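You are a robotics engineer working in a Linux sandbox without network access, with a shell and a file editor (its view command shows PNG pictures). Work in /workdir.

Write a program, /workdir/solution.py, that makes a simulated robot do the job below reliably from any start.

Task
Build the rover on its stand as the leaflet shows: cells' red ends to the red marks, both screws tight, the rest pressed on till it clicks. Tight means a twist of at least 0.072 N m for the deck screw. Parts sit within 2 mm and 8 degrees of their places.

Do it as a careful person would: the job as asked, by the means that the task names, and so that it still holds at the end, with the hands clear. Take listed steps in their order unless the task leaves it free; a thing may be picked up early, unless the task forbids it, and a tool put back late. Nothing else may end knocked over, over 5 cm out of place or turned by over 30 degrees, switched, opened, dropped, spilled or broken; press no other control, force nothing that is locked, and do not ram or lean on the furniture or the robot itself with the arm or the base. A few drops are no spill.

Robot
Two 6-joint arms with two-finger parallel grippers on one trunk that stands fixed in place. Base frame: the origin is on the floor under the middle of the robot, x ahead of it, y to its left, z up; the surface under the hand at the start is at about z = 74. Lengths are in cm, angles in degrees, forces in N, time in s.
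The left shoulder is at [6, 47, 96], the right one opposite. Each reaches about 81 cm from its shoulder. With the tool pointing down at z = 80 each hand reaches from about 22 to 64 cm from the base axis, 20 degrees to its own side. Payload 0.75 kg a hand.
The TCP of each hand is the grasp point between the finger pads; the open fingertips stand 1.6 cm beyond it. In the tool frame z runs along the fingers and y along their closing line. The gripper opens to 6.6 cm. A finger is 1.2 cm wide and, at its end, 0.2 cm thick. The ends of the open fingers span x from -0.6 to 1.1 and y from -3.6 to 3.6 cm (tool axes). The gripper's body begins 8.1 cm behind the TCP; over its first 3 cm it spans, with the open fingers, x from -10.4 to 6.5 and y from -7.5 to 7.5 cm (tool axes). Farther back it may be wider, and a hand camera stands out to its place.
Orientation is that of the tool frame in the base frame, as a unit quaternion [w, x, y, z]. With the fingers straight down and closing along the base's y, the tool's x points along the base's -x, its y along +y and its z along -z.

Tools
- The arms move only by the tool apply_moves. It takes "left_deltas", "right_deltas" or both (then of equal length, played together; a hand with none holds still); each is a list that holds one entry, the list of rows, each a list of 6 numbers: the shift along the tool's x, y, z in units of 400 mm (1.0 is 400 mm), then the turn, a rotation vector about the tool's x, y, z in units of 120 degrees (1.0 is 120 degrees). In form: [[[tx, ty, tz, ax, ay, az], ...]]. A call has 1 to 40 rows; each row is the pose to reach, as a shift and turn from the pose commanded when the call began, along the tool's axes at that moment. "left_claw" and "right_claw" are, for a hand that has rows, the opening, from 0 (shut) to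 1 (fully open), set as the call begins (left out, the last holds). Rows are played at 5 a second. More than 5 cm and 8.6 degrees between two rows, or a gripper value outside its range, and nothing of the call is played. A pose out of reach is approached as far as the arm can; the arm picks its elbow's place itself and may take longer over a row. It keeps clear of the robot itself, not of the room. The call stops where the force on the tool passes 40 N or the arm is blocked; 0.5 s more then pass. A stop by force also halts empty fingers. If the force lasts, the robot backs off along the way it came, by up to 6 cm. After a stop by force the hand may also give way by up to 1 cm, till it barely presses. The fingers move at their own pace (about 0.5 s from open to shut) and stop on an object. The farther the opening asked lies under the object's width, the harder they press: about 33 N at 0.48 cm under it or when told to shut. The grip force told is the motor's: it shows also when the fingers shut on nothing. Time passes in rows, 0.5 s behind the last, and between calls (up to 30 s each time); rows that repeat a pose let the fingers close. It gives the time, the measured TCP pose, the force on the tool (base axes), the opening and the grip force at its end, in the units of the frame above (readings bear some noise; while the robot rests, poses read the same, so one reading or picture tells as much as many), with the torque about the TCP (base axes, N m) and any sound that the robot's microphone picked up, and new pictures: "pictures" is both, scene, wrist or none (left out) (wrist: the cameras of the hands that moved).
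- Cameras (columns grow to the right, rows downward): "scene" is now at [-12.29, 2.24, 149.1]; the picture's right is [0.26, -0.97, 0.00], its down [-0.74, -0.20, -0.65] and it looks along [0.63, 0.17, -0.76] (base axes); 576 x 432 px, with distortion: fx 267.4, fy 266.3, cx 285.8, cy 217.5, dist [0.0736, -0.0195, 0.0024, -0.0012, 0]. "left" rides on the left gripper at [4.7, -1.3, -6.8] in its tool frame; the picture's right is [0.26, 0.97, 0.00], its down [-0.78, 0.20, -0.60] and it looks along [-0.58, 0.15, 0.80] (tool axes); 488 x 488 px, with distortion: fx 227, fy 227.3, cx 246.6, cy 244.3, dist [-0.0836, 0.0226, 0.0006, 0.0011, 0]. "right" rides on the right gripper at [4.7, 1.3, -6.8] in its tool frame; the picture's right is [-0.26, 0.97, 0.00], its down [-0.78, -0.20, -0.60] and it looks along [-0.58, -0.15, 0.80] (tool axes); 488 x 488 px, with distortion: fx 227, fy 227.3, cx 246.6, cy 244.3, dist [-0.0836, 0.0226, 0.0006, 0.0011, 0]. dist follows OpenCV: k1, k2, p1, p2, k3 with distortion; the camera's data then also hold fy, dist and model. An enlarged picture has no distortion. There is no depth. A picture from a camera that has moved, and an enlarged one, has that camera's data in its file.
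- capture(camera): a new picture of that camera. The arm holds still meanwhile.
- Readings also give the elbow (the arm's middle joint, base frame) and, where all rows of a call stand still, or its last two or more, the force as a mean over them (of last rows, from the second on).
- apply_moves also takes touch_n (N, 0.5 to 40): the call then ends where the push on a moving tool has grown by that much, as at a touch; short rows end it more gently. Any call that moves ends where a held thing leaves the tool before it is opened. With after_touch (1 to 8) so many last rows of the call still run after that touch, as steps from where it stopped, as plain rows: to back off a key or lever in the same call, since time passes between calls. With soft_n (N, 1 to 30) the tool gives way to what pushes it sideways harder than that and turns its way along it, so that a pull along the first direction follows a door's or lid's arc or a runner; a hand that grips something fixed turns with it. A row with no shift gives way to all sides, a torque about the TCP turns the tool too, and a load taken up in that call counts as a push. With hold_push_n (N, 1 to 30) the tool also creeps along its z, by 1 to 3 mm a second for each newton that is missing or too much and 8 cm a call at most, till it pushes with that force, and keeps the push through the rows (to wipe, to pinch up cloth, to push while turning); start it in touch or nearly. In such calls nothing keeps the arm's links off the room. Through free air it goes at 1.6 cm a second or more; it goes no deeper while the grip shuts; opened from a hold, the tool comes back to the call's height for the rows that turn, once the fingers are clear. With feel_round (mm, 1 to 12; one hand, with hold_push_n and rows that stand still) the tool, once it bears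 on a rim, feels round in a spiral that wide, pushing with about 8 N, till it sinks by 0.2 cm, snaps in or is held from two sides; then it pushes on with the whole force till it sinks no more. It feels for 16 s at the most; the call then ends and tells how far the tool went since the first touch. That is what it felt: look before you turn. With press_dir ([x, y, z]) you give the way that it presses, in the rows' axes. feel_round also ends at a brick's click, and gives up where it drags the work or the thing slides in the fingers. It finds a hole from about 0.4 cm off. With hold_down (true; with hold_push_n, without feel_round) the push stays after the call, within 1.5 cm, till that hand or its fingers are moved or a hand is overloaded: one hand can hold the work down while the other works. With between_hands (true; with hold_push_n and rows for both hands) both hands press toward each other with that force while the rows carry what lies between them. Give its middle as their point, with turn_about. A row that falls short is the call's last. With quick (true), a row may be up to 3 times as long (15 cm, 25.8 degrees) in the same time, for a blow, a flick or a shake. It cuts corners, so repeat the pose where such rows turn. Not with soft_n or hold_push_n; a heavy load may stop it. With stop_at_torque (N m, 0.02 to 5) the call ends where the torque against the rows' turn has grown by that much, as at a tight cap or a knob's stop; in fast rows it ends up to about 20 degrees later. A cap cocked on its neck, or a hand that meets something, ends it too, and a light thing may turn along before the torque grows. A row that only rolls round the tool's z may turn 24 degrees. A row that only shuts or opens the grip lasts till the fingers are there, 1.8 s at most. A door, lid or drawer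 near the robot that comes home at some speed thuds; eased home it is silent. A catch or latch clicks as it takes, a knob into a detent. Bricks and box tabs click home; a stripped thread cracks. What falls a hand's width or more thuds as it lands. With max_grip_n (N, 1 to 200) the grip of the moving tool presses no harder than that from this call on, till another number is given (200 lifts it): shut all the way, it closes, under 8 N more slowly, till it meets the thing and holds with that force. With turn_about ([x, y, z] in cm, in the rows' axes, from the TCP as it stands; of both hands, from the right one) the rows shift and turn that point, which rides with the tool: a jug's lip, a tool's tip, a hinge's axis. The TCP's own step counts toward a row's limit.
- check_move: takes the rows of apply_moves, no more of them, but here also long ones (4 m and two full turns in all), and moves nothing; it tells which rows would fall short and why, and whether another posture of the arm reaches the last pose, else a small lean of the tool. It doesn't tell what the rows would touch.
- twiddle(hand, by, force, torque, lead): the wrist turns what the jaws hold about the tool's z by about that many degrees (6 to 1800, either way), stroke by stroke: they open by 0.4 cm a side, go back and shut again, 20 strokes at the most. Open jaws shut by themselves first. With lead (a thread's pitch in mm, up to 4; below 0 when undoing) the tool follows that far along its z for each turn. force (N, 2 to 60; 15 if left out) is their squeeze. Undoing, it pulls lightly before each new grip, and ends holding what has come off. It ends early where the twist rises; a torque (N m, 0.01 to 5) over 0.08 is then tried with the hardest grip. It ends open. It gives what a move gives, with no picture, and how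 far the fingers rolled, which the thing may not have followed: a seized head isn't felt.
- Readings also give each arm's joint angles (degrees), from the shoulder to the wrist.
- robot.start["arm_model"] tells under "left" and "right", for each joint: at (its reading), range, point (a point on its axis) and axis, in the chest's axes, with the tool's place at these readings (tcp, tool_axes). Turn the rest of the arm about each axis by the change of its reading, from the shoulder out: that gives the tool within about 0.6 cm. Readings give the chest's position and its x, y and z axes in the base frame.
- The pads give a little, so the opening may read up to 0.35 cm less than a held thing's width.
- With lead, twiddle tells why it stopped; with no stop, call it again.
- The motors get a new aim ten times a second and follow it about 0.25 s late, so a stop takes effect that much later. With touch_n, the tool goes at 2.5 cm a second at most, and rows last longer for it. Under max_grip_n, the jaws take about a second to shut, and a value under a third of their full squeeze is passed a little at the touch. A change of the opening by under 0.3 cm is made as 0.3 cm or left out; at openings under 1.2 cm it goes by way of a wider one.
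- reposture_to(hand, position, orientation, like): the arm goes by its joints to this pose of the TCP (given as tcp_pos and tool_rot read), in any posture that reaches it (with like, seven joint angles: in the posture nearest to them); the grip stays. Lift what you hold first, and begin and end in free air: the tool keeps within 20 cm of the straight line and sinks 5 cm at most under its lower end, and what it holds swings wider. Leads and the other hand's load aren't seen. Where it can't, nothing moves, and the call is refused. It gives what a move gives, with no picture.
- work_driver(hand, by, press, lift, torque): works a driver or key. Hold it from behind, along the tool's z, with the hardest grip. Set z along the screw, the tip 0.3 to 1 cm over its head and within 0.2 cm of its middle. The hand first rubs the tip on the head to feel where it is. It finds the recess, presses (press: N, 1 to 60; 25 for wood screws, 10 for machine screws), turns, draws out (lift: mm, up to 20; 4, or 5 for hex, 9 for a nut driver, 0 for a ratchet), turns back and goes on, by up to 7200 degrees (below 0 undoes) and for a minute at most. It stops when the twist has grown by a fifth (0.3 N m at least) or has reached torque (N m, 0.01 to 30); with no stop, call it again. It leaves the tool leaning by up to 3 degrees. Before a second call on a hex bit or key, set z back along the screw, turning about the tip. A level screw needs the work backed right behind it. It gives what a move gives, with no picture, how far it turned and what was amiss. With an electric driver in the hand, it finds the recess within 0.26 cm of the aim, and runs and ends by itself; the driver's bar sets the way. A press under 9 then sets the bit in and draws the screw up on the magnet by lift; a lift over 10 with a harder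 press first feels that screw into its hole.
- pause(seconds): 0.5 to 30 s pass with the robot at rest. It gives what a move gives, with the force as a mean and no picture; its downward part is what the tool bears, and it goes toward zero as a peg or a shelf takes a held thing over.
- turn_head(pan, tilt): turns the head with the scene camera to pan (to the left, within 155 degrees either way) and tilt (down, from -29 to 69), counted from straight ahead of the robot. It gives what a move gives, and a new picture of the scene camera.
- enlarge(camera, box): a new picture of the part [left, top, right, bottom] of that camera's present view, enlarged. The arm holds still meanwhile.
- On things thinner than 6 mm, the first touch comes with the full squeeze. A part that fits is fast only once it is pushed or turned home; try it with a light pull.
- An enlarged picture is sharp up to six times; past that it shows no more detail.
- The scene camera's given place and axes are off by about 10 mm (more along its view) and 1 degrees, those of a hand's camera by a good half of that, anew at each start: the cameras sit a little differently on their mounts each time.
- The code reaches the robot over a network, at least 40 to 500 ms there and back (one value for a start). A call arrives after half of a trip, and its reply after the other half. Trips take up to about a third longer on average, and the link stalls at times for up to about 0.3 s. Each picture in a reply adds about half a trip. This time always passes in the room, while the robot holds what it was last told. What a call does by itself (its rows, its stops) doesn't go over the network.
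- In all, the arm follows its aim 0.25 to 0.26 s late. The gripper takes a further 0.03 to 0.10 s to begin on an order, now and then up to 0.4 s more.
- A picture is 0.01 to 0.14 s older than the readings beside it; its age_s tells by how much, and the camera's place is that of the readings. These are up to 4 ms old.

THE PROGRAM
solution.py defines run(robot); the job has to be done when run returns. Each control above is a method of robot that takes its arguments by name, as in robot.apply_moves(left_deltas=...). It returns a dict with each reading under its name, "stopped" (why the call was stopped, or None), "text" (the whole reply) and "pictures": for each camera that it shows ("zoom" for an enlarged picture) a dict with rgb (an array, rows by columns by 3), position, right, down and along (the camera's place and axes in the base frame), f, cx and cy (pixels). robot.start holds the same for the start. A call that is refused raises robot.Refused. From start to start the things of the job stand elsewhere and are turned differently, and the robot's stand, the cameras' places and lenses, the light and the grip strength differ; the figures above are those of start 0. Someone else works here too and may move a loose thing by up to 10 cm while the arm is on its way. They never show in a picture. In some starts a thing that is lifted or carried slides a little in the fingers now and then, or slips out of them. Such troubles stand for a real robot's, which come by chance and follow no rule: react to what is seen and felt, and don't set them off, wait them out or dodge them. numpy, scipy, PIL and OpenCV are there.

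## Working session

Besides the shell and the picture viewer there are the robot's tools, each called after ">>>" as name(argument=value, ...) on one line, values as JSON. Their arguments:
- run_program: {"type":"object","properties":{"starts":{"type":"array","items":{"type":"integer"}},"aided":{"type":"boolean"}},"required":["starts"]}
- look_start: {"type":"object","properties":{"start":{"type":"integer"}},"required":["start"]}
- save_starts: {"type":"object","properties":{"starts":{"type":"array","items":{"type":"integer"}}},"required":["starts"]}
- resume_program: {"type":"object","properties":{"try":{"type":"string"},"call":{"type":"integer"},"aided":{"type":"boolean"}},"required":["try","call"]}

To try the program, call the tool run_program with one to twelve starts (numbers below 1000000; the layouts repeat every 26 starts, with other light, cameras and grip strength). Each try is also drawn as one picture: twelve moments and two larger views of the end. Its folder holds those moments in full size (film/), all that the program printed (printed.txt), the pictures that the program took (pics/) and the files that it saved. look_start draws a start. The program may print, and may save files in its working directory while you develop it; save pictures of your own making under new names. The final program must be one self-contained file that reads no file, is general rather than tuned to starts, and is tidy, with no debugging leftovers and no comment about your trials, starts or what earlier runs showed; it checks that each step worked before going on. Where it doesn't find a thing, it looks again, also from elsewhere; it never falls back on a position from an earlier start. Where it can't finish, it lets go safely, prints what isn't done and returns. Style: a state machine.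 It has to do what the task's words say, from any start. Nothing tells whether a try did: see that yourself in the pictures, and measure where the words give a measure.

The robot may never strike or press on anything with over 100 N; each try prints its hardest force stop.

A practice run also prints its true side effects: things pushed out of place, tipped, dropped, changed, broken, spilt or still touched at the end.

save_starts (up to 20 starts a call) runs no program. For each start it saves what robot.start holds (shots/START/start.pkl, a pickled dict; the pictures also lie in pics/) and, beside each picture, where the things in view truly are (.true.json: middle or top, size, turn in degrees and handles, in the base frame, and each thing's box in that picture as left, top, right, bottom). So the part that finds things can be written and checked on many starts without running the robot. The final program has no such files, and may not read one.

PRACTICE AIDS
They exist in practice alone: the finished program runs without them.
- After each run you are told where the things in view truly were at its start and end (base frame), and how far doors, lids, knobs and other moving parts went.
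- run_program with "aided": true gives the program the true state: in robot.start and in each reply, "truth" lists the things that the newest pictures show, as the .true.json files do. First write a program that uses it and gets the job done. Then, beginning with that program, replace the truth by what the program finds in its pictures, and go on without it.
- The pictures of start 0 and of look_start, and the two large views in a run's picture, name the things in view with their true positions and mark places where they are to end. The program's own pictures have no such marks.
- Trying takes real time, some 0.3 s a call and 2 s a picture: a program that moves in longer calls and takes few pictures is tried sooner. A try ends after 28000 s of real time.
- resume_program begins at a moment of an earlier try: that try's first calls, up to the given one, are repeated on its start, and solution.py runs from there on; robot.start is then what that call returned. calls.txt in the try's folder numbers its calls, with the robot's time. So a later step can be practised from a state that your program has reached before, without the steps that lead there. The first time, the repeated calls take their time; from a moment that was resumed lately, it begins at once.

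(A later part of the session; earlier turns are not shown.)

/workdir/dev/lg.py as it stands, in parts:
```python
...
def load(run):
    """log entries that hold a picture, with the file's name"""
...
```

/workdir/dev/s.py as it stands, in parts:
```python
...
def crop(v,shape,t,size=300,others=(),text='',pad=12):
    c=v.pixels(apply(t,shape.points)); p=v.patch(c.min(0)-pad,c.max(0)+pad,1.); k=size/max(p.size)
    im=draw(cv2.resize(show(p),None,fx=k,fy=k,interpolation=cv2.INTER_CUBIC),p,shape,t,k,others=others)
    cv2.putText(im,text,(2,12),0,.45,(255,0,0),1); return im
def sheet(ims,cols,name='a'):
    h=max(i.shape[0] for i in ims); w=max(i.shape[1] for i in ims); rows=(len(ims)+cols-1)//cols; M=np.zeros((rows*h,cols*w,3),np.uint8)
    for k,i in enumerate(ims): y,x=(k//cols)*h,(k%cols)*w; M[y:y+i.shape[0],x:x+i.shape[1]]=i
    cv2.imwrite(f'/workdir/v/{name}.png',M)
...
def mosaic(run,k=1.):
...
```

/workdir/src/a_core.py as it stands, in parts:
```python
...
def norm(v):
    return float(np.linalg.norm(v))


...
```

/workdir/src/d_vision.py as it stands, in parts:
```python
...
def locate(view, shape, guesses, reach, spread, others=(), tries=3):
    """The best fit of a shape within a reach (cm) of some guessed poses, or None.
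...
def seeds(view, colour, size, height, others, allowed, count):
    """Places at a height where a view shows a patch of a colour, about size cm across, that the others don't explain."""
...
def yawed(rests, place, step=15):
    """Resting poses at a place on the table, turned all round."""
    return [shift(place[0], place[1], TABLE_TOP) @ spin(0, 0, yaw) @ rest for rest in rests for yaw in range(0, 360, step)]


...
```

```bash
cd /workdir; cat src/d_vision.py
```

```text
# ---------------------------------------------------------------- vision

TINTS = np.array([  # for each of COLOURS: hue and its leeway, least and most saturation, least and most value
    (0, 999, -1, 0.13, 0.5, 9), (0, 999, -1, 0.2, -1, 0.36), (219, 50, 0.04, 0.2, 0.45, 1.0),
    (0, 999, -1, 0.2, 0.25, 0.65), (188, 14, 0.18, 1, -1, 9), (47, 8, 0.42, 1, -1, 9), (19, 7, 0.3, 1, -1, 9),
    (-2, 9, 0.33, 1, -1, 9), (130, 25, 0.25, 1, -1, 9), (214, 9, 0.33, 1, 0.4, 9), (227, 11, 0.22, 1, -1, 0.85),
    (33, 10, 0.16, 0.45, 0.3, 9)], np.float32)
TABLE, BLACK = COLOURS.index("table"), COLOURS.index("black")
DIRECTIONS = 8


def ramp(x):
    return np.clip(x, 0, 1)


def tones(image):
    """Hue, saturation and value; the saturation of dark pixels is played down."""
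    hsv = cv2.cvtColor(np.maximum(image, 0), cv2.COLOR_RGB2HSV)
    hsv[..., 1] *= hsv[..., 2] * 1.15 / (hsv[..., 2] + 0.15)
    return hsv


def likeness(hsv, colour):
    """How well tones match a colour (or an array of colours), from 0 to 1."""
    hue, leeway, s0, s1, v0, v1 = np.moveaxis(TINTS[colour], -1, 0)
    h, s, v = np.moveaxis(hsv, -1, 0)
    return (ramp(2 - abs((h - hue + 180) % 360 - 180) / leeway) * ramp(1 + (s - s0) / np.clip(s0 / 2, 0.02, 0.12))
            * ramp(1 + (s1 - s) / 0.1) * ramp(1 + np.minimum(v - v0, v1 - v) / 0.18))


def table_tint(rgb):
    """The colour cast of a picture in which the table is the main bright thing."""
    px = rgb[::3, ::3].reshape(-1, 3).astype(float)
    px = px[px.max(1) < 252] if (px.max(1) < 252).any() else px
    px = px[px.sum(1) >= np.percentile(px.sum(1), 60)] + 1
    px /= px.mean(1, keepdims=True)
    tint = np.median(px, axis=0)
    for width in (0.08, 0.04, 0.03):
        tint = np.average(px, axis=0, weights=np.exp(-((px - tint) ** 2).sum(1) / width ** 2) + 1e-9)
    return tint


def balanced(rgb, tint):
    """A picture in which the well-lit table is white."""
    image = rgb.astype(np.float32) / np.float32(tint)
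    px = image[::4, ::4].reshape(-1, 3)
    value = px.max(1)
    plain = value[(value - px.min(1) < 0.15 * value) & (value > 90)]
    return image / np.float32(np.percentile(plain, 80) if len(plain) > 0.02 * len(px) else 200)


class View:
    """A picture without distortion, and where its camera is taken to be."""

    def __init__(self, image, focal, centre, eye):
        self.image, self.focal, self.centre, self.eye = image, focal, np.array(centre, float), eye
        self.size = np.array(image.shape[1::-1])

    def flat(self, points):
        """The pixels of points in the camera's frame."""
        return points[..., :2] / np.maximum(points[..., 2:], 0.05) * self.focal + self.centre

    def pixels(self, points):
        return self.flat(apply(inv(self.eye), points))

    def rays(self, pixels):
        return np.c_[(pixels - self.centre) / self.focal, np.ones(len(pixels))]

    def ground(self, pixels, height):
        """The points at a height that pixels show."""
        rays = self.rays(pixels) @ self.eye[:3, :3].T
        return self.eye[:3, 3] + rays * (height - self.eye[2, 3]) / np.minimum(rays[:, 2:], -1e-3)

    def scale(self, point):
        """Pixels to the centimetre at a point."""
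        return self.focal / max(apply(inv(self.eye), point)[2], 2.0)

    def within(self, pixels, margin=0):
        return ((pixels >= margin) & (pixels <= self.size - 1 - margin)).all(-1)

    def patch(self, low, high, scale):
        """A part of the picture at a smaller scale, or None if next to nothing of it is there."""
        low, high = np.clip(low, 0, self.size).astype(int), np.clip(high, 0, self.size).astype(int)
        if (high - low).min() * scale < 12:
            return None
        image = self.image[low[1]:high[1], low[0]:high[0]]
        if scale < 1:
            image = cv2.resize(image, None, fx=scale, fy=scale, interpolation=cv2.INTER_AREA)
        return View(image, self.focal * scale, (self.centre - low + 0.5) * scale - 0.5, self.eye)

    def render(self, things, stride=1):
        """Inverse depth, index and colour of (shape, pose) pairs at every so many pixels."""
        grid = np.dstack(np.meshgrid(*[np.arange(0, n, stride) for n in self.size]))
        found = cast([(shape, inv(self.eye) @ t) for shape, t in things], self.rays(grid.reshape(-1, 2)))
        return [layer.reshape(grid.shape[:2]) for layer in found[:3]]

    def cover(self, things):
        """Notes the things that may hide, or lie behind, what is looked for."""
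        self.stride = max(1, round(np.sqrt(self.size.prod()) / 130))
        near, _, self.behind = self.render(things, self.stride)
        self.front = ndimage.maximum_filter(near, 3)

    def covering(self, pixels):
        at = np.minimum(np.clip(pixels / self.stride + 0.5, 0, None).astype(int), np.array(self.front.shape[::-1]) - 1)
        return self.front[at[:, 1], at[:, 0]], self.behind[at[:, 1], at[:, 0]]

    def smooth(self):
        return cv2.GaussianBlur(np.sqrt(np.maximum(self.image, 0) + 0.05), (0, 0), 0.8)

    def hsv(self):
        return tones(cv2.GaussianBlur(self.image, (0, 0), 0.7))

    def shows(self, pixels, colours):
        at = np.clip(np.round(pixels).astype(int), 0, self.size - 1)
        return likeness(self.hsv[at[:, 1], at[:, 0]], colours)

    def unexplained(self, things, margin):
        """A mask of the pixels that are not on the things, nor within a margin of them."""
        known = cv2.resize(np.uint8(self.render(things, 2)[1] >= 0), None, fx=2, fy=2)[:self.size[1], :self.size[0]]
        return 1 - cv2.dilate(known, np.ones((2 * margin + 1,) * 2))

    def layers(self, margin):
        """Maps of the colours, and of edges by their direction, with a margin round them."""
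        gx, gy = (cv2.Sobel(self.smooth, -1, dx, 1 - dx) / 8 for dx in (1, 0))
        xx, xy, yy = (gx * gx).sum(2), (gx * gy).sum(2), (gy * gy).sum(2)
        total = xx + yy + 0.0008
        along = cv2.GaussianBlur(np.dstack([(xx - yy) / total, 2 * xy / total]), (0, 0), 1.0)
        maps = [likeness(self.hsv, k) for k in range(len(COLOURS))]
        maps += [along @ np.float32([np.cos(a), np.sin(a)]) for a in np.arange(DIRECTIONS) * 2 * np.pi / DIRECTIONS]
        return np.pad(np.float32(maps), ((0, 0), (margin, margin), (margin, margin)))


class Sketch:
    """What a view should show of a shape at a pose: points on its edges and on its faces."""

    def __init__(self, view, shape, t, edges=150, faces=200):
        local = inv(view.eye) @ t
        a, b = shape.points[shape.ends[:, 0]], shape.points[shape.ends[:, 1]]
        facing = np.einsum("ekj,ej->ek", shape.normals, inv(local)[:3, 3] - a) > 0
        drawn = (facing[:, 0] != facing[:, 1]) | (shape.sharp & facing[:, 0])
        a, b = a[drawn], b[drawn]
        pa, pb = apply(local, a), apply(local, b)
        ua, ub = view.flat(pa), view.flat(pb)
        length = np.linalg.norm(ub - ua, axis=1) * (np.minimum(pa[:, 2], pb[:, 2]) > 1) + 1e-6
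        length = np.minimum(length, view.size.max())
        total = np.cumsum(length)
        marks = np.arange(1, max(total[-1], 2), max(2.0, total[-1] / (2.5 * edges)))
        k = np.minimum(np.searchsorted(total, marks), len(total) - 1)
        points = b[k] + (a[k] - b[k]) * ((total[k] - marks) / length[k])[:, None]
        seen = apply(local, points)
        at, normal = view.flat(seen), unit((ub - ua)[k])[:, ::-1] * [1, -1]
        corners = np.clip(view.flat(apply(local, shape.points)), 0, view.size - 1)
        low, high = corners.min(0), corners.max(0)
        spots = low + (high - low) * (np.arange(faces)[:, None] * [0.754878, 0.569840] % 1)
        n = len(at)
        near, _, colour, face = cast([(shape, local)],
                                     view.rays(np.vstack([at, at - 1.2 * normal, at + 1.2 * normal, spots])))
        depth, sides, across = near[:3 * n].reshape(3, n), colour[n:3 * n].reshape(2, n), face[n:3 * n].reshape(2, n, 3)
        real = (depth[0] * (seen[:, 2] - 0.03) < 1) & (sides.max(0) >= 0) & (
            (sides[0] != sides[1]) | ((across[0] * across[1]).sum(1) < 0.85)
            | (abs(depth[1] - depth[2]) * seen[:, 2] ** 2 > 0.25 + 4 * seen[:, 2] / view.focal))
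        front, behind = view.covering(at)
        keep = real & view.within(at, 3) & (front * (seen[:, 2] - 0.25) < 1)
        keep &= (sides.min(0) >= 0) | (behind != BLACK) | (sides.max(0) != BLACK)
        flip = sides[0] < 0
        normal[flip], sides[:, flip] = -normal[flip], sides[::-1, flip]
        self.share = keep.sum() / max(real.sum(), 1)
        self.points, self.at, self.normal = points[keep], at[keep], normal[keep]
        self.inner, self.outer, self.behind = sides[0, keep], sides[1, keep], behind[keep]
        keep = (colour[3 * n:] >= 0) & (view.covering(spots)[0] < near[3 * n:])
        self.spots, self.colours = spots[keep], colour[3 * n:][keep]
        weights = np.bincount(self.colours)[self.colours] ** -0.5
        self.weights = weights / max(weights.sum(), 1e-9)

    def slide(self, windows):
        """The best score, and its shift, as the sketch slides over the windows of a view's layers."""
        if len(self.at) < 8 or len(self.spots) < 4:
            return -9.0, np.zeros(2)
        radius = windows.shape[-1] // 2
        rim = (self.outer < 0) & (self.behind != self.inner)
        way = np.round(np.arctan2(self.normal[:, 1], self.normal[:, 0]) / np.pi * DIRECTIONS).astype(int) % DIRECTIONS
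        at = np.round(np.vstack([self.at, self.spots, (self.at + 2.5 * self.normal)[rim]])).astype(int)
        layer = np.r_[len(COLOURS) + way, self.colours, self.inner[rim]]
        weight = np.r_[np.full(len(way), 1 / len(way)), self.weights, np.full(rim.sum(), -0.6 / max(rim.sum(), 1))]
        at = np.clip(at, 0, np.array(windows.shape[2:0:-1]) - 1)
        score = np.tensordot(np.float32(weight), windows[layer, at[:, 1], at[:, 0]], 1)
        best = np.unravel_index(score.argmax(), score.shape)
        return float(score[best]), np.array(best[::-1], float) - radius

    def match(self, view, at, radius):
        """For each edge point, how far along its normal the picture's edge lies, and how clear it is."""
        steps = np.arange(-radius - 3, radius + 3.01, 0.5)
        line = at[:, None] + self.normal[:, None] * steps[:, None]
        side = 1.2 * self.normal[:, None, ::-1] * [1, -1]
        profile = sum(cv2.remap(view.smooth, np.float32(line + k * side), None, cv2.INTER_CUBIC,
                                borderMode=cv2.BORDER_REPLICATE) for k in (-1, 0, 1)) / 3
        slope = np.linalg.norm(profile[:, 2:] - profile[:, :-2], axis=2)[:, 4:-4]
        hsv = tones(profile ** 2 - 0.05)
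        inner, outer = (likeness(hsv, np.maximum(c, 0)[:, None]) for c in (self.inner, self.outer))
        lead = inner - outer * (self.outer >= 0)[:, None]
        agree = np.where((self.inner == self.outer)[:, None], np.minimum(inner[:, 2:-10], inner[:, 10:-2]),
                         ramp(lead[:, 2:-10] - lead[:, 10:-2]))
        peak = (slope[:, 1:-1] >= slope[:, :-2]) & (slope[:, 1:-1] >= slope[:, 2:])
        score = peak * np.minimum(slope[:, 1:-1], 0.08) ** 0.7 * (0.4 + agree) * np.exp(-(steps[6:-6] / radius) ** 2)
        k, rows = score.argmax(1), np.arange(len(at))
        before, top, after = (slope[rows, k + d] for d in range(3))
        offset = steps[6:-6][k] + 0.25 * np.clip((before - after) / np.minimum(before - 2 * top + after, -1e-6), -1, 1)
        return offset, ramp((top - 0.008) / 0.03) * (score.max(1) > 0)


class Fit:
    """A pose found in a view, with a score from 0 to 1 and the information about a step at the shape's centre."""

    def __init__(self, t, score, information, share):
        self.pose, self.score, self.information, self.share = t, score, information, share


def pixel_rates(view, points, centre):
    """How the pixels of points move with a step about a centre: (n, 2, 6)."""
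    seen = apply(inv(view.eye), points)
    rates = np.zeros((len(seen), 2, 3))
    rates[:, 0, 0] = rates[:, 1, 1] = 1
    rates[:, :, 2] = -seen[:, :2] / seen[:, 2:]
    rates = (rates * (view.focal / seen[:, 2, None, None])) @ view.eye[:3, :3].T
    return np.concatenate([rates, np.radians(np.cross((points - centre)[:, None], rates))], axis=2)


def refine(view, shape, t, expected, prior, radii, edges):
    """Draws a pose onto the picture's edges; the prior is the information about the expected pose."""
    for radius in radii:
        sketch = Sketch(view, shape, t, edges)
        if len(sketch.at) < 10 or not len(sketch.spots):
            return None
        for _ in range(4):
            centre, points = apply(t, shape.centre), apply(t, sketch.points)
            offset, clear = sketch.match(view, view.pixels(points), radius)
            rates = np.einsum("nk,nkj->nj", sketch.normal, pixel_rates(view, points, centre))
            pull, step = prior @ step_to(t, expected, shape.centre), np.zeros(6)
            for width in (radius, radius / 1.5, radius / 2, radius / 2):
                weight = clear / (1 + ((offset - rates @ step) / width) ** 2) ** 2 * 3 / radius
                information = rates.T @ (rates * weight[:, None])
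                step = np.linalg.solve(information + prior, rates.T @ (weight * offset) + pull)
            t = nudged(t, centre, step)
            if np.std(rates @ step) < 0.06:
                break
    counts = np.where(sketch.inner == sketch.outer, 0.4, 1.0)
    on_edges = np.average(np.sqrt(clear) * np.exp(-((offset - rates @ step) / 1.2) ** 2), weights=counts)
    in_colour = sketch.weights @ view.shows(sketch.spots, sketch.colours)
    rim = (sketch.outer < 0) & (sketch.behind < 0)
    beyond = (sketch.at + (2 + 0.2 * view.scale(centre)) * sketch.normal)[rim]
    spill = view.shows(beyond, sketch.inner[rim]).sum() / (rim.sum() + 10)
    away = step_to(t, expected, shape.centre)
    score = np.sqrt(on_edges * in_colour) - 0.5 * spill - 0.004 * away @ prior @ away
    return Fit(t, float(score), information / 10, sketch.share)


def locate(view, shape, guesses, reach, spread, others=(), tries=3):
    """The best fit of a shape within a reach (cm) of some guessed poses, or None.

    The spread is the uncertainty of a guess: six deviations, or their covariance."""
    spread = np.diag(np.square(spread)) if np.ndim(spread) == 1 else spread
    prior, centre = np.linalg.inv(spread), apply(guesses[0], shape.centre)
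    scale = view.scale(centre)
    corners = np.vstack([view.pixels(apply(t, shape.points[::3])) for t in guesses])
    low, high = corners.min(0) - (reach + 0.3) * scale - 6, corners.max(0) + (reach + 0.3) * scale + 6
    shrink = min(1.0, max(7.0, 22 / shape.radius, 7 / reach) / scale)
    coarse, fine = view.patch(low, high, shrink), view.patch(low, high, 1.0)
    if coarse is None:
        return None
    coarse.cover(others)
    radius = int(np.ceil(reach * scale * shrink))
    windows = sliding_window_view(coarse.layers(radius), (2 * radius + 1,) * 2, axis=(1, 2))
    edges = int(np.clip(12 * len(shape.planes), 100, 500))
    slides = [Sketch(coarse, shape, t, edges // 2).slide(windows) for t in guesses]
    fits = []
    for k in np.argsort([-score for score, _ in slides])[:tries]:
        if slides[k][0] < max(0.25, 0.8 * max(score for score, _ in slides)):
            break
        centre = apply(guesses[k], shape.centre)
        rates = pixel_rates(coarse, centre[None], centre)[0]
        t = nudged(guesses[k], centre, spread @ rates.T @ np.linalg.solve(rates @ spread @ rates.T, slides[k][1]))
        fit = refine(coarse, shape, t, guesses[k], prior, (3, 1.5), edges)
        if fit:
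            fits.append((fit, guesses[k]))
    if not fits:
        return None
    fine.cover(others)
    best = max(fit.score for fit, _ in fits)
    radii = (5, 3, 1.5) if shrink < 0.4 else (3, 1.5) if shrink < 0.8 else (1.5,)
    fits = [refine(fine, shape, fit.pose, guess, prior, radii, 2 * edges) for fit, guess in fits if fit.score > best - 0.1]
    return max(filter(None, fits), key=lambda fit: fit.score, default=None)


def seeds(view, colour, size, height, others, allowed, count):
    """Places at a height where a view shows a patch of a colour, about size cm across, that the others don't explain."""
    scale = view.scale(view.ground(view.size[None] / 2, height)[0])
    small = view.patch((0, 0), view.size, min(1.0, max(3.0, 7 / size) / scale))
    blur = size * scale * small.focal / view.focal / 2.5
    strength = likeness(small.hsv, COLOURS.index(colour))
    if colour == "steel":
        value = small.hsv[..., 2]
        around = cv2.morphologyEx(value, cv2.MORPH_CLOSE, np.ones((int(blur * 3) | 1,) * 2))
        strength = ramp((around - value) / 0.4) * ramp((around - 0.45) / 0.2) * ramp(3 - small.hsv[..., 1] / 0.12)
    strength = strength * small.unexplained(others, 1)
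    blob = cv2.GaussianBlur(strength, (0, 0), blur) - 0.9 * cv2.GaussianBlur(strength, (0, 0), 2 * blur)
    rows, columns = np.nonzero((blob == ndimage.maximum_filter(blob, int(blur * 4) | 1)) & (blob > 0.02))
    order = np.argsort(-blob[rows, columns])
    places = small.ground(np.c_[columns, rows][order], height)
    return places[allowed(places)][:count]


def yawed(rests, place, step=15):
    """Resting poses at a place on the table, turned all round."""
    return [shift(place[0], place[1], TABLE_TOP) @ spin(0, 0, yaw) @ rest for rest in rests for yaw in range(0, 360, step)]


def search(view, kind, rests, others, allowed, count, sway=0.3):
    """Fits of a part that lies on the table where the view shows its colour; the best comes first."""
    shape = SHAPES[kind]
    size = np.sqrt(np.prod(np.sort(shape.high - shape.low)[1:])) * 0.75
    height = TABLE_TOP + apply(rests[0], shape.centre)[2]
    slope = 6 if kind == "deck" else 2
    fits = [locate(view, shape, yawed(rests, place, 10 if shape.radius > 4 else 15), 0.3 + 0.7 * shape.radius,
                   (3, 3, sway, slope, slope, 10), others)
            for place in seeds(view, LOOKS[kind][0], size, height, others, allowed, count)]
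    return sorted((fit for fit in fits if fit and fit.share > 0.3), key=lambda fit: -fit.score)


def lumps(view, others, allowed):
    """Shapes for what else lies on the table: low wooden rests, and soft things."""
    small = view.patch((0, 0), view.size, 0.5)
    free, out = small.unexplained(others, 1), []
    for colour, seen_height, height in (("wood", 0.7, 1.2), ("teal", 2.0, 5.0)):
        mask = np.uint8(likeness(small.hsv, COLOURS.index(colour)) > 0.6) * free
        mask = cv2.morphologyEx(cv2.morphologyEx(mask, cv2.MORPH_OPEN, np.ones((3, 3))), cv2.MORPH_CLOSE, np.ones((5, 5)))
        for contour in cv2.findContours(mask, cv2.RETR_EXTERNAL, cv2.CHAIN_APPROX_SIMPLE)[0]:
            hull = cv2.convexHull(contour)[:, 0]
            low, high = (np.float32(small.ground(hull, TABLE_TOP + z)[:, :2]) for z in (0, seen_height))
            area, outline = cv2.intersectConvexConvex(low, high) if len(hull) > 2 else (0, None)
            if 3 < area < 900 and np.ptp(low, axis=0).max() < 45 and allowed(np.c_[low, low[:, 0]]).any():
                out.append(Shape(prism(outline[:, 0], (TABLE_TOP, TABLE_TOP + height), colour)))
    return out
```

```bash
cd /workdir; cat dev/s.py dev/t3.py dev/lg.py
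```

```text
import sys,glob,time,json,pickle; sys.path.insert(0,'/workdir/dev')
from lg import load
for _f in sorted(glob.glob('/workdir/src/*.py')): exec(compile(open(_f).read(),_f,'exec'))
np.set_printoptions(suppress=True,precision=2,linewidth=200)
def camT(p): return pose(np.c_[p['right'],p['down'],p['along']],p['position'])
def rpose(r,h):
    q=r[h+'_tool_rot']; return pose(Rotation.from_quat([q[1],q[2],q[3],q[0]]).as_matrix(),r[h+'_tcp_pos'])
def rgb(p): return cv2.imread(p['file'])[...,::-1]
def show(v,g=.8): return np.ascontiguousarray((np.clip(v.image/1.15,0,1)**g*255).astype(np.uint8)[...,::-1])
def draw(im,v,shape,t,k=1,col=(255,0,255),others=()):
    v.cover(others); s=Sketch(v,shape,t,600)
    for u in (s.at+.5)*k-.5: cv2.circle(im,tuple(np.round(u*8).astype(int)),4,col,-1,cv2.LINE_AA,3)
    return im
def crop(v,shape,t,size=300,others=(),text='',pad=12):
    c=v.pixels(apply(t,shape.points)); p=v.patch(c.min(0)-pad,c.max(0)+pad,1.); k=size/max(p.size)
    im=draw(cv2.resize(show(p),None,fx=k,fy=k,interpolation=cv2.INTER_CUBIC),p,shape,t,k,others=others)
    cv2.putText(im,text,(2,12),0,.45,(255,0,0),1); return im
def sheet(ims,cols,name='a'):
    h=max(i.shape[0] for i in ims); w=max(i.shape[1] for i in ims); rows=(len(ims)+cols-1)//cols; M=np.zeros((rows*h,cols*w,3),np.uint8)
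    for k,i in enumerate(ims): y,x=(k//cols)*h,(k%cols)*w; M[y:y+i.shape[0],x:x+i.shape[1]]=i
    cv2.imwrite(f'/workdir/v/{name}.png',M)
exec(open('/workdir/dev/bundle.py').read())
def mosaic(run,k=1.):
    L=[p for p in load(run) if p['tag']=='tile']; p=L[0]; f=1200*k; W,H=int(2400*k),int(900*k); c=np.array([W/2,H*.55]); out=np.zeros((H,W,3),np.float32)
    eye=camT(p); u,v=np.meshgrid(np.arange(W)-c[0],np.arange(H)-c[1])
    for p in L:
        m=(np.dstack([u,v])/f*p['f']+[p['cx']-.5,p['cy']-.5]).astype(np.float32)
        im=rgb(p); ok=((m>1)&(m<np.array(im.shape[1::-1])-2)).all(2)
        out[ok]=cv2.remap(im,m,None,cv2.INTER_CUBIC)[ok]
    V=View(out,f,c,eye); lo,hi=V.pixels([[62,30,74],[32,-15,74]]).astype(int); mid=out[lo[1]:hi[1],lo[0]:hi[0]]
    tint=table_tint(mid); b=balanced(mid,tint); V.image=out/np.float32(mid.mean((0,1))/b.mean((0,1)))
    V.image[out.sum(2)==0]=.9
    return V
exec(open('/workdir/dev/s.py').read())
ims=[]
def allowed(P): return (P[:,0]>20)&(P[:,0]<78)&(abs(P[:,1])<66)
for s in sys.argv[1:]:
    v=mosaic(f'008_start{s}/'); t0=time.time()
    others=[(SHAPES['platform'],np.eye(4))]
    fits=[locate(v,SHAPES['chassis'],[shift(P[0],P[1],77)@spin(0,0,a)@shift(*((v.eye[:3,3]-P)@turn(0,0,a)*k)) for a in range(-110,-69,5) for k in(-.03,0,.03)],5,[3,3,3,1,1,3]) for P in seeds(v,'teal',9,77,others,allowed,4)]
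    f=max(filter(None,fits),key=lambda f:f.score); print(s,'chassis',[round(f.score,2) for f in fits if f],round(time.time()-t0,1))
    d=v.ground(v.pixels(f.pose[None,:3,3]),77)[0]; R=shift(*d)@spin(0,0,rotvec(f.pose)[2]); v.eye=R@inv(f.pose)@v.eye
    others+=[(SHAPES['chassis'],R),(SHAPES['stand'],R)]; found=[]
    fits=[locate(v,SHAPES['leaflet'],[shift(x,d[1]+y,74)@spin(0,0,a) for a in range(-120,-59,4)],9,[3,3,.3,.5,.5,3]) for x in(d[0]+18,d[0]+28) for y in(-7,7)]
    f=max(filter(None,fits),key=lambda f:f.score); print('leaflet',[round(f.score,2) for f in fits if f],log6(inv(R)@f.pose),round(time.time()-t0,1)); others.append((SHAPES['leaflet'],f.pose))
    fits=[locate(v,SHAPES['driver in holder'],[shift(P[0],P[1],74)@spin(0,0,a) for a in range(-180,180,8)],4,[3,3,.3,.5,.5,10]) for P in seeds(v,'red',7,92,others,allowed,2)]
    f=max(filter(None,fits),key=lambda f:f.score); print('driver',[round(f.score,2) for f in fits if f],log6(f.pose),round(time.time()-t0,1)); others.append((SHAPES['driver in holder'],f.pose))
    for kind,n in(('deck',1),('wheel',2),('motor',2),('cell',2),('controller',1),('sonar',1),('shield',1),('bumper',1),('antenna',1),('clip',2),('red dome',1),('green dome',1),('screw',2)):
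        if kind=='bumper': others+=[(sh,np.eye(4)) for sh in lumps(v,others,allowed)]
        fits=search(v,kind,USUAL_RESTS[kind],others,allowed,n+(6 if kind=='screw' else 3)); got=[]
        for f in fits:
            if len(got)<n and f.score>.5 and all(norm(apply(f.pose,SHAPES[kind].centre)-apply(g.pose,SHAPES[kind].centre))>1 for g in got): got.append(f)
        print(' ',kind,[round(f.score,2) for f in fits[:n+2]],end=';')
        for f in got: others.append((SHAPES[kind],f.pose)); found.append((kind,f))
    print(); im=show(v)
    for sh,t in others[1:]: draw(im,v,sh,t)
    for kind,f in found: cv2.putText(im,f'{kind[:4]} {f.score:.2f}',tuple((v.pixels(f.pose[:3,3])+[15,-15]).astype(int)),0,.5,(255,0,0),1)
    c=int(v.pixels(d)[0]); ims.append(im[170:760,max(c-650,0):c+750])
sheet(ims,1)
import pickle,glob,json,numpy as np,cv2
def load(run):
    """log entries that hold a picture, with the file's name"""
    d=glob.glob(f'/workdir/runs/{run}'+('' if run.endswith('/') else '*'))[0]
    L=pickle.load(open(d+'/log.pkl','rb')); fs=sorted(f for f in glob.glob(d+'/pics/*.png') if '/000_' not in f)
    out=[]; i=0
    for e in L:
        for c in sorted(e['pics']):
            p=dict(e['pics'][c]); p['file']=fs[i]; p['tag']=e['tag']; p['e']=e; i+=1; out.append(p)
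    assert i==len(fs),(i,len(fs))
    return out
```

View /workdir/start0/pics/000_scene.png

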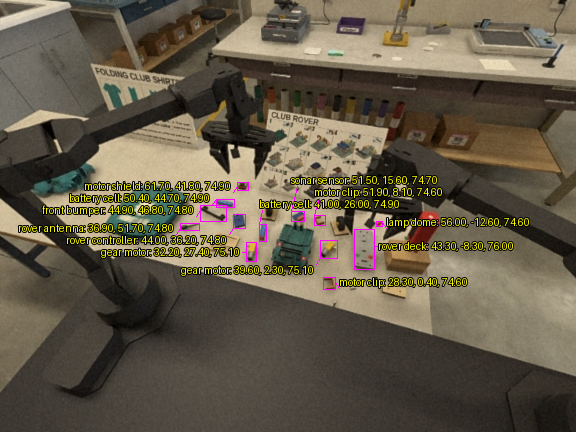

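```bash
cd /workdir; cat dev/x1.py dev/e4.py dev/bundle.py dev/t2.py dev/mt.py; ls runs; ls runs/008_start1 runs/008_start1/pics | head -50; ls v; cat shots/1/pics/*scene*.true.json | head -c 3000
```

```text
import pickle, time
DOWN=np.diag([-1.,1,-1])
def rpose(r,h):
    q=r[h+'_tool_rot']; return pose(Rotation.from_quat([q[1],q[2],q[3],q[0]]).as_matrix(),r[h+'_tcp_pos'])
def ori(yaw,pitch=0,roll=0): return turn(0,0,yaw)@DOWN@turn(0,pitch,0)@turn(roll,0,0)
def camT(p): return pose(np.c_[p['right'],p['down'],p['along']],p['position'])
class X:
    def __init__(s,robot):
        s.robot=robot; s.r=robot.start; s.cmd={h:rpose(s.r,h) for h in HANDS}; s.log=[]; s.n=0
        s.mount={h:inv(s.cmd[h])@camT(s.r['pictures'][h]) for h in s.cmd}; s.K={h:s.r['pictures'][h] for h in('left','right','scene')}
        s.scene=s.K['scene']
    def rec(s,r,tag='',cam=None):
        s.n+=1
        if 'left_tcp_pos' in r: s.r=r
        if 'scene' in r.get('pictures',{}): s.scene=r['pictures']['scene']
        d={k:v for k,v in r.items() if k!='pictures'}; d['n']=s.n; d['tag']=tag; d['cmd']={h:T.copy() for h,T in s.cmd.items()}; d['wall']=time.time(); d['cam']=cam
        d['read']={k:v for k,v in s.r.items() if k not in('pictures','text','truth')}
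        d['pics']={c:{k:v for k,v in p.items() if k!='rgb'} for c,p in r.get('pictures',{}).items()}
        s.log.append(d); return r
    def play(s,h,Ts,tag='',**kw):
        if 'claw' in kw: kw[h+'_claw']=kw.pop('claw')
        while Ts:
            part,Ts=Ts[:40],Ts[40:]
            rows=[list(map(float,log6(inv(s.cmd[h])@T)/np.repeat([40,120],3))) for T in part]
            r=s.robot.apply_moves(**{h+'_deltas':[rows]},**kw); s.cmd[h]=part[-1].copy(); s.rec(r,tag)
            if r['stopped']:
                print('STOP',s.n,r['stopped'])
                if 'measured' in r['stopped']: s.cmd[h]=rpose(r,h)
                break
        return r
    def go(s,h,T,step=3.,astep=6.,hold=0,**kw):
        d=log6(inv(s.cmd[h])@T); n=int(max(1,np.ceil(norm(d[:3])/step),np.ceil(norm(d[3:])/astep)))
        return s.play(h,[between(s.cmd[h],T,min(k/n,1)) for k in range(1,n+1+hold)],**kw)
    def jgo(s,h,T,hold=0,**kw):
        a,b=inverse(h,s.cmd[h]),inverse(h,T); Ts=forward(h,np.linspace(a,b,200)); out=[]; last=s.cmd[h]
        for t in Ts:
            d=log6(inv(last)@t)
            if norm(d[:3])>3.5 or norm(d[3:])>6: out.append(t); last=t
        return s.play(h,out+[T]*(1+hold),**kw)
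    def zoom(s,h,P,k,tag=''):
        C=camT(s.scene) if h=='scene' else rpose(s.r,h)@s.mount[h]; K=s.K[h]
        d=inv(C)@np.r_[P,1]; u=K['cx']+K['f']*d[0]/d[2]; v=K['cy']+K['f']*d[1]/d[2]
        H,W=K['rgb'].shape[:2]; w,hh=W/k/2,H/k/2
        u=np.clip(u,w,W-w); v=np.clip(v,hh,H-hh)
        return s.rec(s.robot.enlarge(camera=h,box=[int(u-w),int(v-hh),int(u+w),int(v+hh)]),tag,h)
    def aim(s,h,P,R,dist,up=8):
        Rc=R@s.mount[h][:3,:3]; d=Rc@turn(up,0,0)[:,2]
        return pose(R,np.array(P)-d*dist-R@s.mount[h][:3,3])
    def save(s): pickle.dump(s.log,open('log.pkl','wb'))
def ok(h,T): return joint_margin(inverse(h,T))>0
def run(robot):
    x=X(robot); t0=time.time()
    try:
        for h,s in(('left',1),('right',-1)):
            T=x.cmd[h].copy(); T[2,3]=112; x.go(h,T)
            x.jgo(h,pose(ori(0,0),(32,s*50,112)),hold=1)
        x.rec(robot.turn_head(pan=0,tilt=52),'head')
        for px in (26,45,70):
            for py in np.linspace(-1,1,5)*(52+px*.2):
                x.zoom('scene',(px,py,74),5,'tile')
        for h in HANDS:
            x.rec(robot.capture(camera=h),'own',h)
            x.zoom(h,apply(x.cmd[h],(0,0,1)),1.2,'ownz')
    finally:
        x.save(); print('wall',round(t0%10000,1),round(time.time()-t0,1))
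# model fitting on top of the runtime vision: parameters + poses
def bundle(fn,par,free,views,Ts,Rs=(8,6,4,3,2,2,1.5,1.5),prior=(1,2),others=None,pprior=.1,args=None,group=None,edges=500):
    par=dict(par); p0=dict(par); nf=len(free); group=list(range(len(views))) if group is None else group
    T0=[T.copy() for T in Ts]; Ts=list(Ts); nv=len(Ts); args=args or [()]*len(views)
    for j,v in enumerate(views): v.cover(others(j) if others else [])
    for R in Rs:
        cache={}; data=[]
        for j,v in enumerate(views):
            a=args[j]; gi=group[j]; T=Ts[gi]
            if a not in cache:
                sh=Shape(fn(*a,**par)); dP=[(np.vstack([s[0] for s in fn(*a,**dict(par,**{k:par[k]+1e-3}))])-sh.points)/1e-3 for k in free]; cache[a]=sh,dP
            sh,dP=cache[a]; sk=Sketch(v,sh,T,edges)
            if len(sk.at)<5: continue
            A,B=sh.points[sh.ends[:,0]],sh.points[sh.ends[:,1]]; d=B-A
            tt=np.clip(((sk.points[:,None]-A)*d).sum(2)/(d*d).sum(1),0,1); e=np.linalg.norm(A+d*tt[...,None]-sk.points[:,None],axis=2).argmin(1); tt=tt[np.arange(len(e)),e][:,None]
            off,w=sk.match(v,sk.at,R); r=np.einsum('nk,nkj->nj',sk.normal,pixel_rates(v,apply(T,sk.points),T[:3,3]))
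            J=np.zeros((len(e),nf+6*nv)); J[:,nf+6*gi:nf+6*gi+6]=r
            for i,D in enumerate(dP): J[:,i]=(((D[sh.ends[e,0]]*(1-tt)+D[sh.ends[e,1]]*tt)@T[:3,:3].T)*r[:,:3]).sum(1)
            data.append((J,off,w))
        J,off,w=[np.concatenate(x) for x in zip(*data)]
        pw=np.r_[np.full(nf,1/pprior**2),np.tile(np.repeat([1/prior[0]**2,1/prior[1]**2],3),nv)]
        x0=np.r_[[p0[k]-par[k] for k in free],np.concatenate([step_to(b,a,np.zeros(3)) for a,b in zip(T0,Ts)])]; x=np.zeros(len(pw))
        for it in range(6):
            r=off-J@x; W=w/(1+(r/(R/(1 if it<1 else 2.5)))**2)**2*.5
            H=J.T@(J*W[:,None])+np.diag(pw); x=np.linalg.solve(H,J.T@(W*off)+pw*x0)
        for i,k in enumerate(free): par[k]+=x[i]
        for j in range(nv): Ts[j]=nudged(Ts[j],Ts[j][:3,3],x[nf+6*j:nf+6*j+6])
    sd=np.sqrt(np.diag(np.linalg.inv(H)))
    print('inl',[round(float(((abs(o)<1)&(w>0)).mean()),2) for _,o,w in data],'rms',round(float(np.sqrt((W*r*r).sum()/W.sum())),2))
    print(', '.join(f'{k}={par[k]:.3f}' +('?' if sd[i]>.03 else '') for i,k in enumerate(free)))
    return par,Ts
def mkview(p,cam=None):
    im=rgb(p); cam=cam or p['e']['cam']; d=p['file'].rsplit('/',1)[0]
    return View(balanced(im,table_tint(cv2.imread(f'{d}/000_{cam}.png')[...,::-1])),p['f'],(p['cx']-.5,p['cy']-.5),camT(p))
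exec(open('/workdir/dev/s.py').read())
L=load('004'); ims=[]
for p in [p for p in L if p['tag']=='chassis'][:12]:
    im=rgb(p); v=View(balanced(im,table_tint(cv2.imread('/workdir/runs/004_start0/pics/000_left.png')[...,::-1])),p['f'],(p['cx']-.5,p['cy']-.5),camT(p))
    t0=time.time(); G=shift(37.6,13.1,77)@spin(0,0,-91.5)
    f=locate(v,SHAPES['chassis'],[G@shift(0,0,z) for z in(-1,0,1)],2.,[1,1,1,2,2,2],tries=2)
    print(f.score,time.time()-t0,step_to(G,f.pose,np.zeros(3)),np.sqrt(np.diag(np.linalg.inv(f.information))))
    ims.append(crop(v,SHAPES['chassis'],f.pose,400))
sheet(ims,4)
import sys,subprocess; sys.path.insert(0,'/workdir/dev')
from lg import load
L=load(sys.argv[1]); out,cols,sc=sys.argv[2:5]; tags=sys.argv[5:]
fs=[p['file'] for p in L if p['tag'] in tags]
subprocess.run(['python3','/workdir/mont.py','/workdir/v/'+out+'.png',cols,sc]+fs)
002_start1
003_start0
004_start0
005_start0
006_start0
007_start0
008_start1
008_start10
008_start11
008_start12
008_start2
008_start3
008_start4
008_start5
008_start6
008_start7
008_start8
008_start9
runs/008_start1:
calls.txt
film
film.png
log.pkl
pics
printed.txt
solution.py

runs/008_start1/pics:
000_left.json
000_left.png
000_right.json
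000_right.png
000_scene.json
000_scene.png
006_scene.json
006_scene.png
007_zoom.json
007_zoom.png
008_zoom.json
008_zoom.png
009_zoom.json
009_zoom.png
010_zoom.json
010_zoom.png
011_zoom.json
011_zoom.png
012_zoom.json
012_zoom.png
013_zoom.json
013_zoom.png
014_zoom.json
014_zoom.png
015_zoom.json
015_zoom.png
016_zoom.json
016_zoom.png
017_zoom.json
017_zoom.png
018_zoom.json
018_zoom.png
019_zoom.json
019_zoom.png
020_zoom.json
020_zoom.png
021_zoom.json
021_zoom.png
022_left.json
022_left.png
a.png
b.png
c.png
st.png
{"time_s": 0.0, "things": [{"name": "gear motor", "centre": [42.9, 7.2, 75.1], "size": [6.2, 2.2, 3.2], "yaw": 180.0, "tilt": 90, "foot_top_z": [74.0, 76.2], "box": [261, 181, 270, 197]}, {"name": "gear motor", "centre": [42.9, -19.2, 75.1], "size": [6.2, 2.2, 3.2], "yaw": 180.0, "tilt": 90, "foot_top_z": [74.0, 76.2], "box": [327, 180, 337, 195]}, {"name": "battery cell", "centre": [49.7, 15.2, 74.9], "size": [6.5, 1.8, 1.8], "yaw": 76.0, "tilt": 0, "foot_top_z": [74.0, 75.8], "box": [238, 173, 254, 180]}, {"name": "battery cell", "centre": [38.5, 2.5, 74.9], "size": [6.5, 1.8, 1.8], "yaw": -10.0, "tilt": 0, "foot_top_z": [74.0, 75.8], "box": [273, 191, 281, 207]}, {"name": "rover deck", "centre": [40.0, -30.5, 75.7], "size": [5.8, 14.6, 1.6], "yaw": -86.0, "tilt": 7, "foot_top_z": [74.0, 77.4], "box": [352, 175, 377, 211]}, {"name": "motor clip", "centre": [39.2, 24.5, 74.6], "size": [3.4, 1.2, 2.7], "yaw": 27.0, "tilt": 90, "foot_top_z": [74.0, 75.2], "box": [214, 194, 225, 204]}, {"name": "motor clip", "centre": [65.1, -34.2, 74.6], "size": [3.4, 1.2, 2.7], "yaw": -132.0, "tilt": 90, "foot_top_z": [74.0, 75.2], "box": [357, 144, 367, 152]}, {"name": "front bumper", "centre": [59.1, 13.8, 74.8], "size": [10.8, 2.3, 1.6], "yaw": -174.0, "tilt": 0, "foot_top_z":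 [74.0, 75.6], "box": [247, 150, 254, 171]}, {"name": "deck screw", "centre": [38.0, -17.8, 74.3], "size": [0.9, 0.9, 1.7], "yaw": -51.0, "tilt": 79, "foot_top_z": [73.6, 75.1]}, {"name": "deck screw", "centre": [58.1, -10.5, 74.3], "size": [0.9, 0.9, 1.7], "yaw": 23.0, "tilt": 79, "foot_top_z": [73.6, 75.1]}, {"name": "rover controller", "centre": [43.4, 32.3, 74.8], "size": [3.8, 5.6, 1.6], "yaw": -165.0, "tilt": 0, "foot_top_z": [74.0, 75.6], "box": [193, 184, 209, 197]}, {"name": "motor shield", "centre": [62.4, 21.8, 74.9], "size": [3.4, 3.6, 1.8], "yaw": -99.0, "tilt": 0, "foot_top_z": [74.0, 75.8], "box": [227, 149, 238, 159]}, {"name": "sonar sensor", "centre": [60.2, 30.2, 74.7], "size": [4.5, 1.4, 3.1], "yaw": 34.0, "tilt": 90, "foot_top_z": [74.0, 75.4], "box": [207, 153, 217, 163]}, {"name": "lamp dome", "centre": [49.6, -22.3, 74.6], "size": [1.3, 1.3, 2.0], "yaw": 150.0, "tilt": 90, "foot_top_z": [74.0, 75.3]}, {"name": "lamp dome", "centre": [60.9, -4.4, 74.6], "size": [1.3, 1.3, 2.0], "yaw": 162.0, "tilt": 90, "foot_top_z": [74.0, 75.3]}, {"name": "rover antenna", "centre": [45.3, 2.5, 74.6], "size": [1.6, 1.6, 6.0], "yaw": 33.0, "tilt": 98, "foot_top_z": [73.3, 75.9], "box": [271, 179, 285, 189]}]}
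```

```bash
cd /workdir; python3 dev/t3.py 1 3; python3 - <<'E'
import json,glob
for s in range(13):
    d=json.load(open(glob.glob(f'shots/{s}/pics/*scene*.true.json')[0]))
    print(s,[t['name'].split()[-1][:5] for t in d['things']])
E
```

```text
1 chassis [0.88, 0.13, 0.06] 1.2
leaflet [0.42, 0.46, 0.43, 0.39] [ 0.01 20.53 -2.54 -0.03 -0.27 -0.22] 1.7
driver [0.91] [ 51.3  -41.07  73.87   0.22  -0.18 -89.65] 1.9
  deck [0.85, 0.22, 0.09];  wheel [0.91, 0.86, 0.54, 0.41];  motor [0.68, 0.61, 0.15, 0.14];  cell [0.95, 0.94, 0.36, 0.36];  controller [0.86, 0.35];  sonar [0.75];  shield [0.73, 0.32, 0.2];  bumper [0.44, 0.31, 0.27];  antenna [0.79, 0.63, 0.39];  clip [0.96, 0.92];  red dome [0.82, 0.47];  green dome [0.87];  screw [0.79, 0.7, 0.69, 0.69];
3 chassis [0.86, 0.11, 0.1] 1.3
leaflet [0.4, 0.37, 0.36, 0.36] [ 2.02 19.99 -3.01 -0.13 -0.21 -0.81] 1.9
driver [0.92] [  61.9   -39.76   73.7     0.09   -0.19 -104.83] 2.0
  deck [0.85, 0.21, 0.14];  wheel [0.9, 0.84, 0.55, 0.35];  motor [0.68, 0.67, 0.25, 0.24];  cell [0.92, 0.9, 0.4, 0.31];  controller [0.83, 0.38];  sonar [0.69, 0.47];  shield [0.76, 0.31, 0.19];  bumper [0.32, 0.29, 0.28];  antenna [0.61, 0.58, 0.34];  clip [0.96, 0.93, 0.19, 0.19];  red dome [0.8];  green dome [0.77];  screw [0.73, 0.73, 0.68, 0.66];
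0 ['motor', 'motor', 'cell', 'cell', 'deck', 'clip', 'clip', 'bumpe', 'screw', 'screw', 'contr', 'shiel', 'senso', 'dome', 'dome', 'anten']
1 ['motor', 'motor', 'cell', 'cell', 'deck', 'clip', 'clip', 'bumpe', 'screw', 'screw', 'contr', 'shiel', 'senso', 'dome', 'dome', 'anten']
2 ['motor', 'motor', 'cell', 'cell', 'deck', 'clip', 'clip', 'bumpe', 'screw', 'contr', 'shiel', 'senso', 'dome', 'dome', 'anten', 'wheel']
3 ['motor', 'motor', 'cell', 'cell', 'deck', 'clip', 'clip', 'bumpe', 'screw', 'screw', 'contr', 'shiel', 'senso', 'dome', 'dome', 'anten']
4 ['motor', 'motor', 'cell', 'cell', 'deck', 'clip', 'clip', 'bumpe', 'screw', 'screw', 'contr', 'shiel', 'senso', 'dome', 'anten', 'wheel']
5 ['motor', 'motor', 'cell', 'cell', 'deck', 'clip', 'clip', 'bumpe', 'screw', 'screw', 'contr', 'shiel', 'senso', 'dome', 'dome', 'anten']
6 ['motor', 'motor', 'cell', 'cell', 'deck', 'clip', 'clip', 'bumpe', 'screw', 'screw', 'contr', 'shiel', 'senso', 'dome', 'dome', 'anten']
7 ['motor', 'motor', 'cell', 'cell', 'deck', 'clip', 'clip', 'bumpe', 'screw', 'screw', 'contr', 'shiel', 'senso', 'dome', 'anten', 'wheel']
8 ['motor', 'motor', 'cell', 'cell', 'deck', 'clip', 'clip', 'bumpe', 'screw', 'screw', 'contr', 'shiel', 'senso', 'dome', 'dome', 'anten']
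9 ['motor', 'motor', 'cell', 'cell', 'deck', 'clip', 'clip', 'bumpe', 'screw', 'contr', 'shiel', 'senso', 'dome', 'dome', 'anten', 'wheel']
10 ['motor', 'motor', 'cell', 'cell', 'deck', 'clip', 'clip', 'bumpe', 'screw', 'contr', 'shiel', 'senso', 'dome', 'dome', 'anten', 'wheel']
11 ['motor', 'motor', 'cell', 'cell', 'deck', 'clip', 'clip', 'bumpe', 'screw', 'contr', 'shiel', 'senso', 'dome', 'dome', 'anten', 'wheel']
12 ['motor', 'motor', 'cell', 'cell', 'deck', 'clip', 'clip', 'bumpe', 'screw', 'screw', 'contr', 'shiel', 'senso', 'dome', 'dome', 'anten']
```

View /workdir/v/a.png

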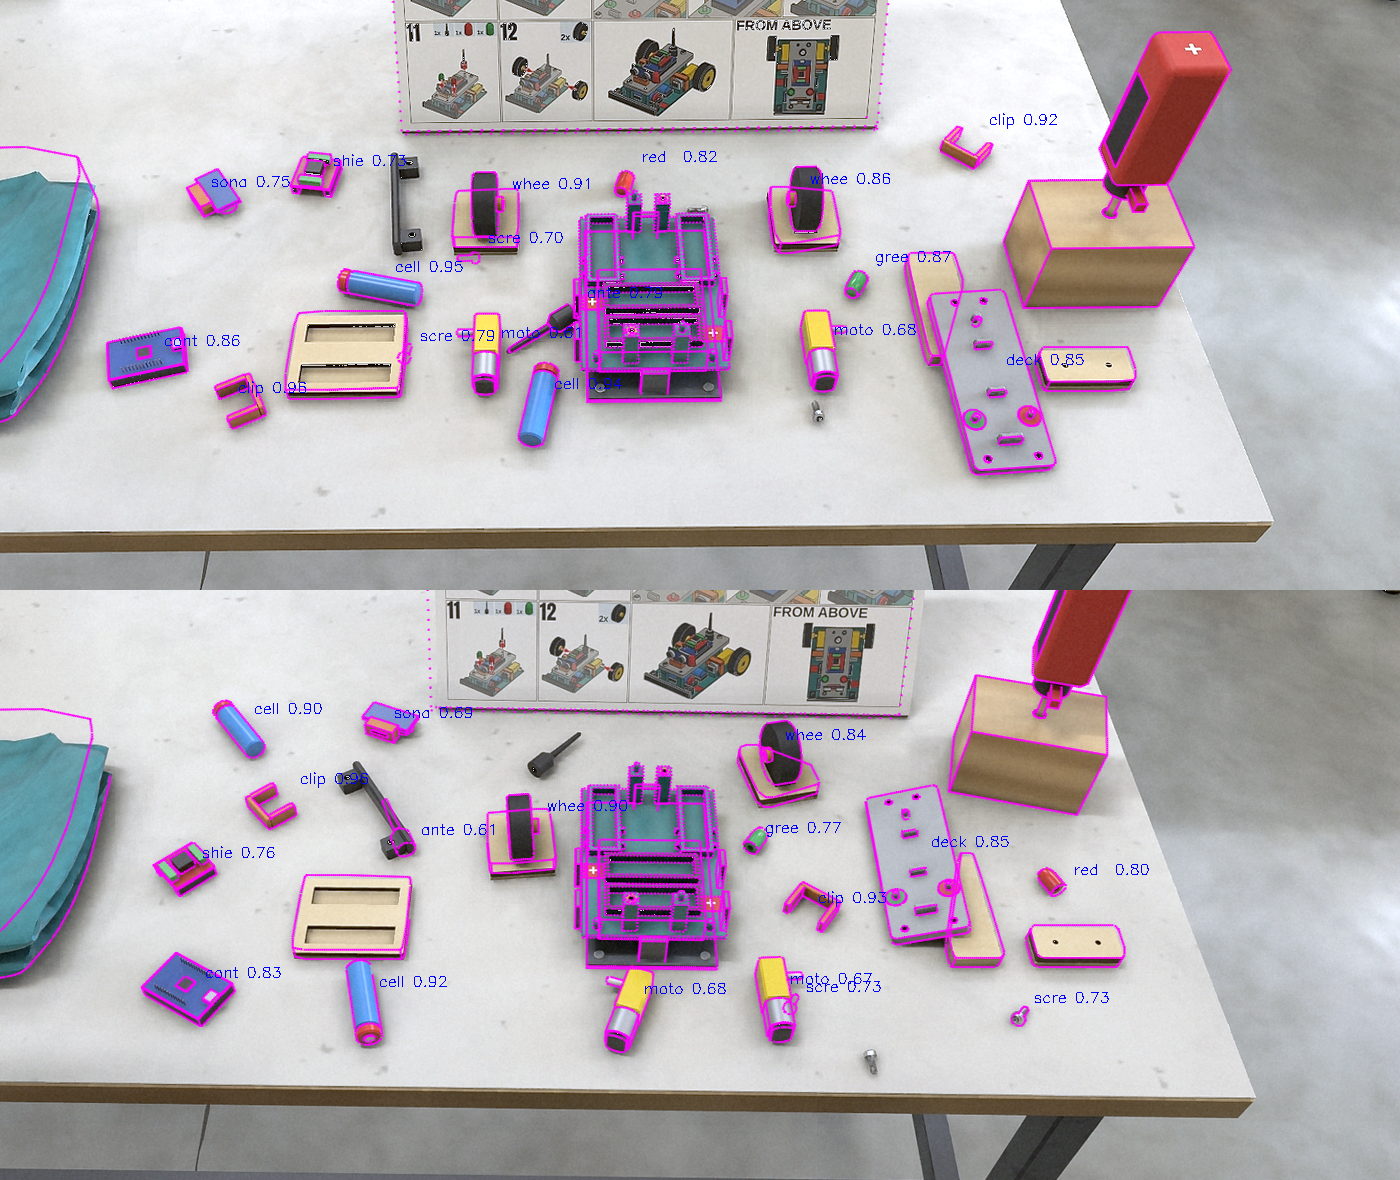

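```bash
cd /workdir; cat > dev/t4.py <<'E'
exec(open('/workdir/dev/s.py').read())
def allowed(P): return (P[:,0]>20)&(P[:,0]<78)&(abs(P[:,1])<66)
ims=[]
for s in (1,3,4,6,8,2):
    v=mosaic(f'008_start{s}/')
    T=json.load(open(glob.glob(f'/workdir/shots/{s}/pics/*scene*.true.json')[0]))['things']
    b=[t for t in T if 'bumper' in t['name']][0]
    S=seeds(v,'black',3.7,74.8,[(SHAPES['platform'],np.eye(4))],allowed,40)
    d=np.linalg.norm(S[:,:2]-b['centre'][:2],axis=1); print(s,b['centre'],b['tilt'],np.nonzero(d<7)[0],d[d<7])
    for k in np.nonzero(d<7)[0][:2]:
        f=locate(v,SHAPES['bumper'],yawed(USUAL_RESTS['bumper'],S[k],10),.3+.7*SHAPES['bumper'].radius,(3,3,.3,2,2,10))
        if f: print(f.score); ims.append(crop(v,SHAPES['bumper'],f.pose,300,pad=40))
sheet(ims,4)
E
python3 dev/t4.py
```

```text
1 [59.1, 13.8, 74.8] 0 [ 6 11 12] [6.69 4.47 2.87]
0.3268449807915373
0.8163159993944968
3 [54.4, 16.6, 74.8] 0 [15 16] [3.8  5.35]
0.930974064585516
0.9335590482371937
4 [59.8, 49.2, 74.8] 0 [18 19] [5.87 3.05]
0.8924627358749858
0.8934017961559629
6 [47.5, 45.7, 74.8] 0 [17 19] [3.34 5.39]
0.9270264700027204
0.927763568686051
8 [56.4, 33.1, 74.8] 0 [14 15] [4.28 3.93]
0.8889665307301804
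0.8922090433901334
2 [51.6, 41.2, 74.8] 0 [ 9 11] [4.73 2.11]
0.9285704346395623
0.9342250707821332
```

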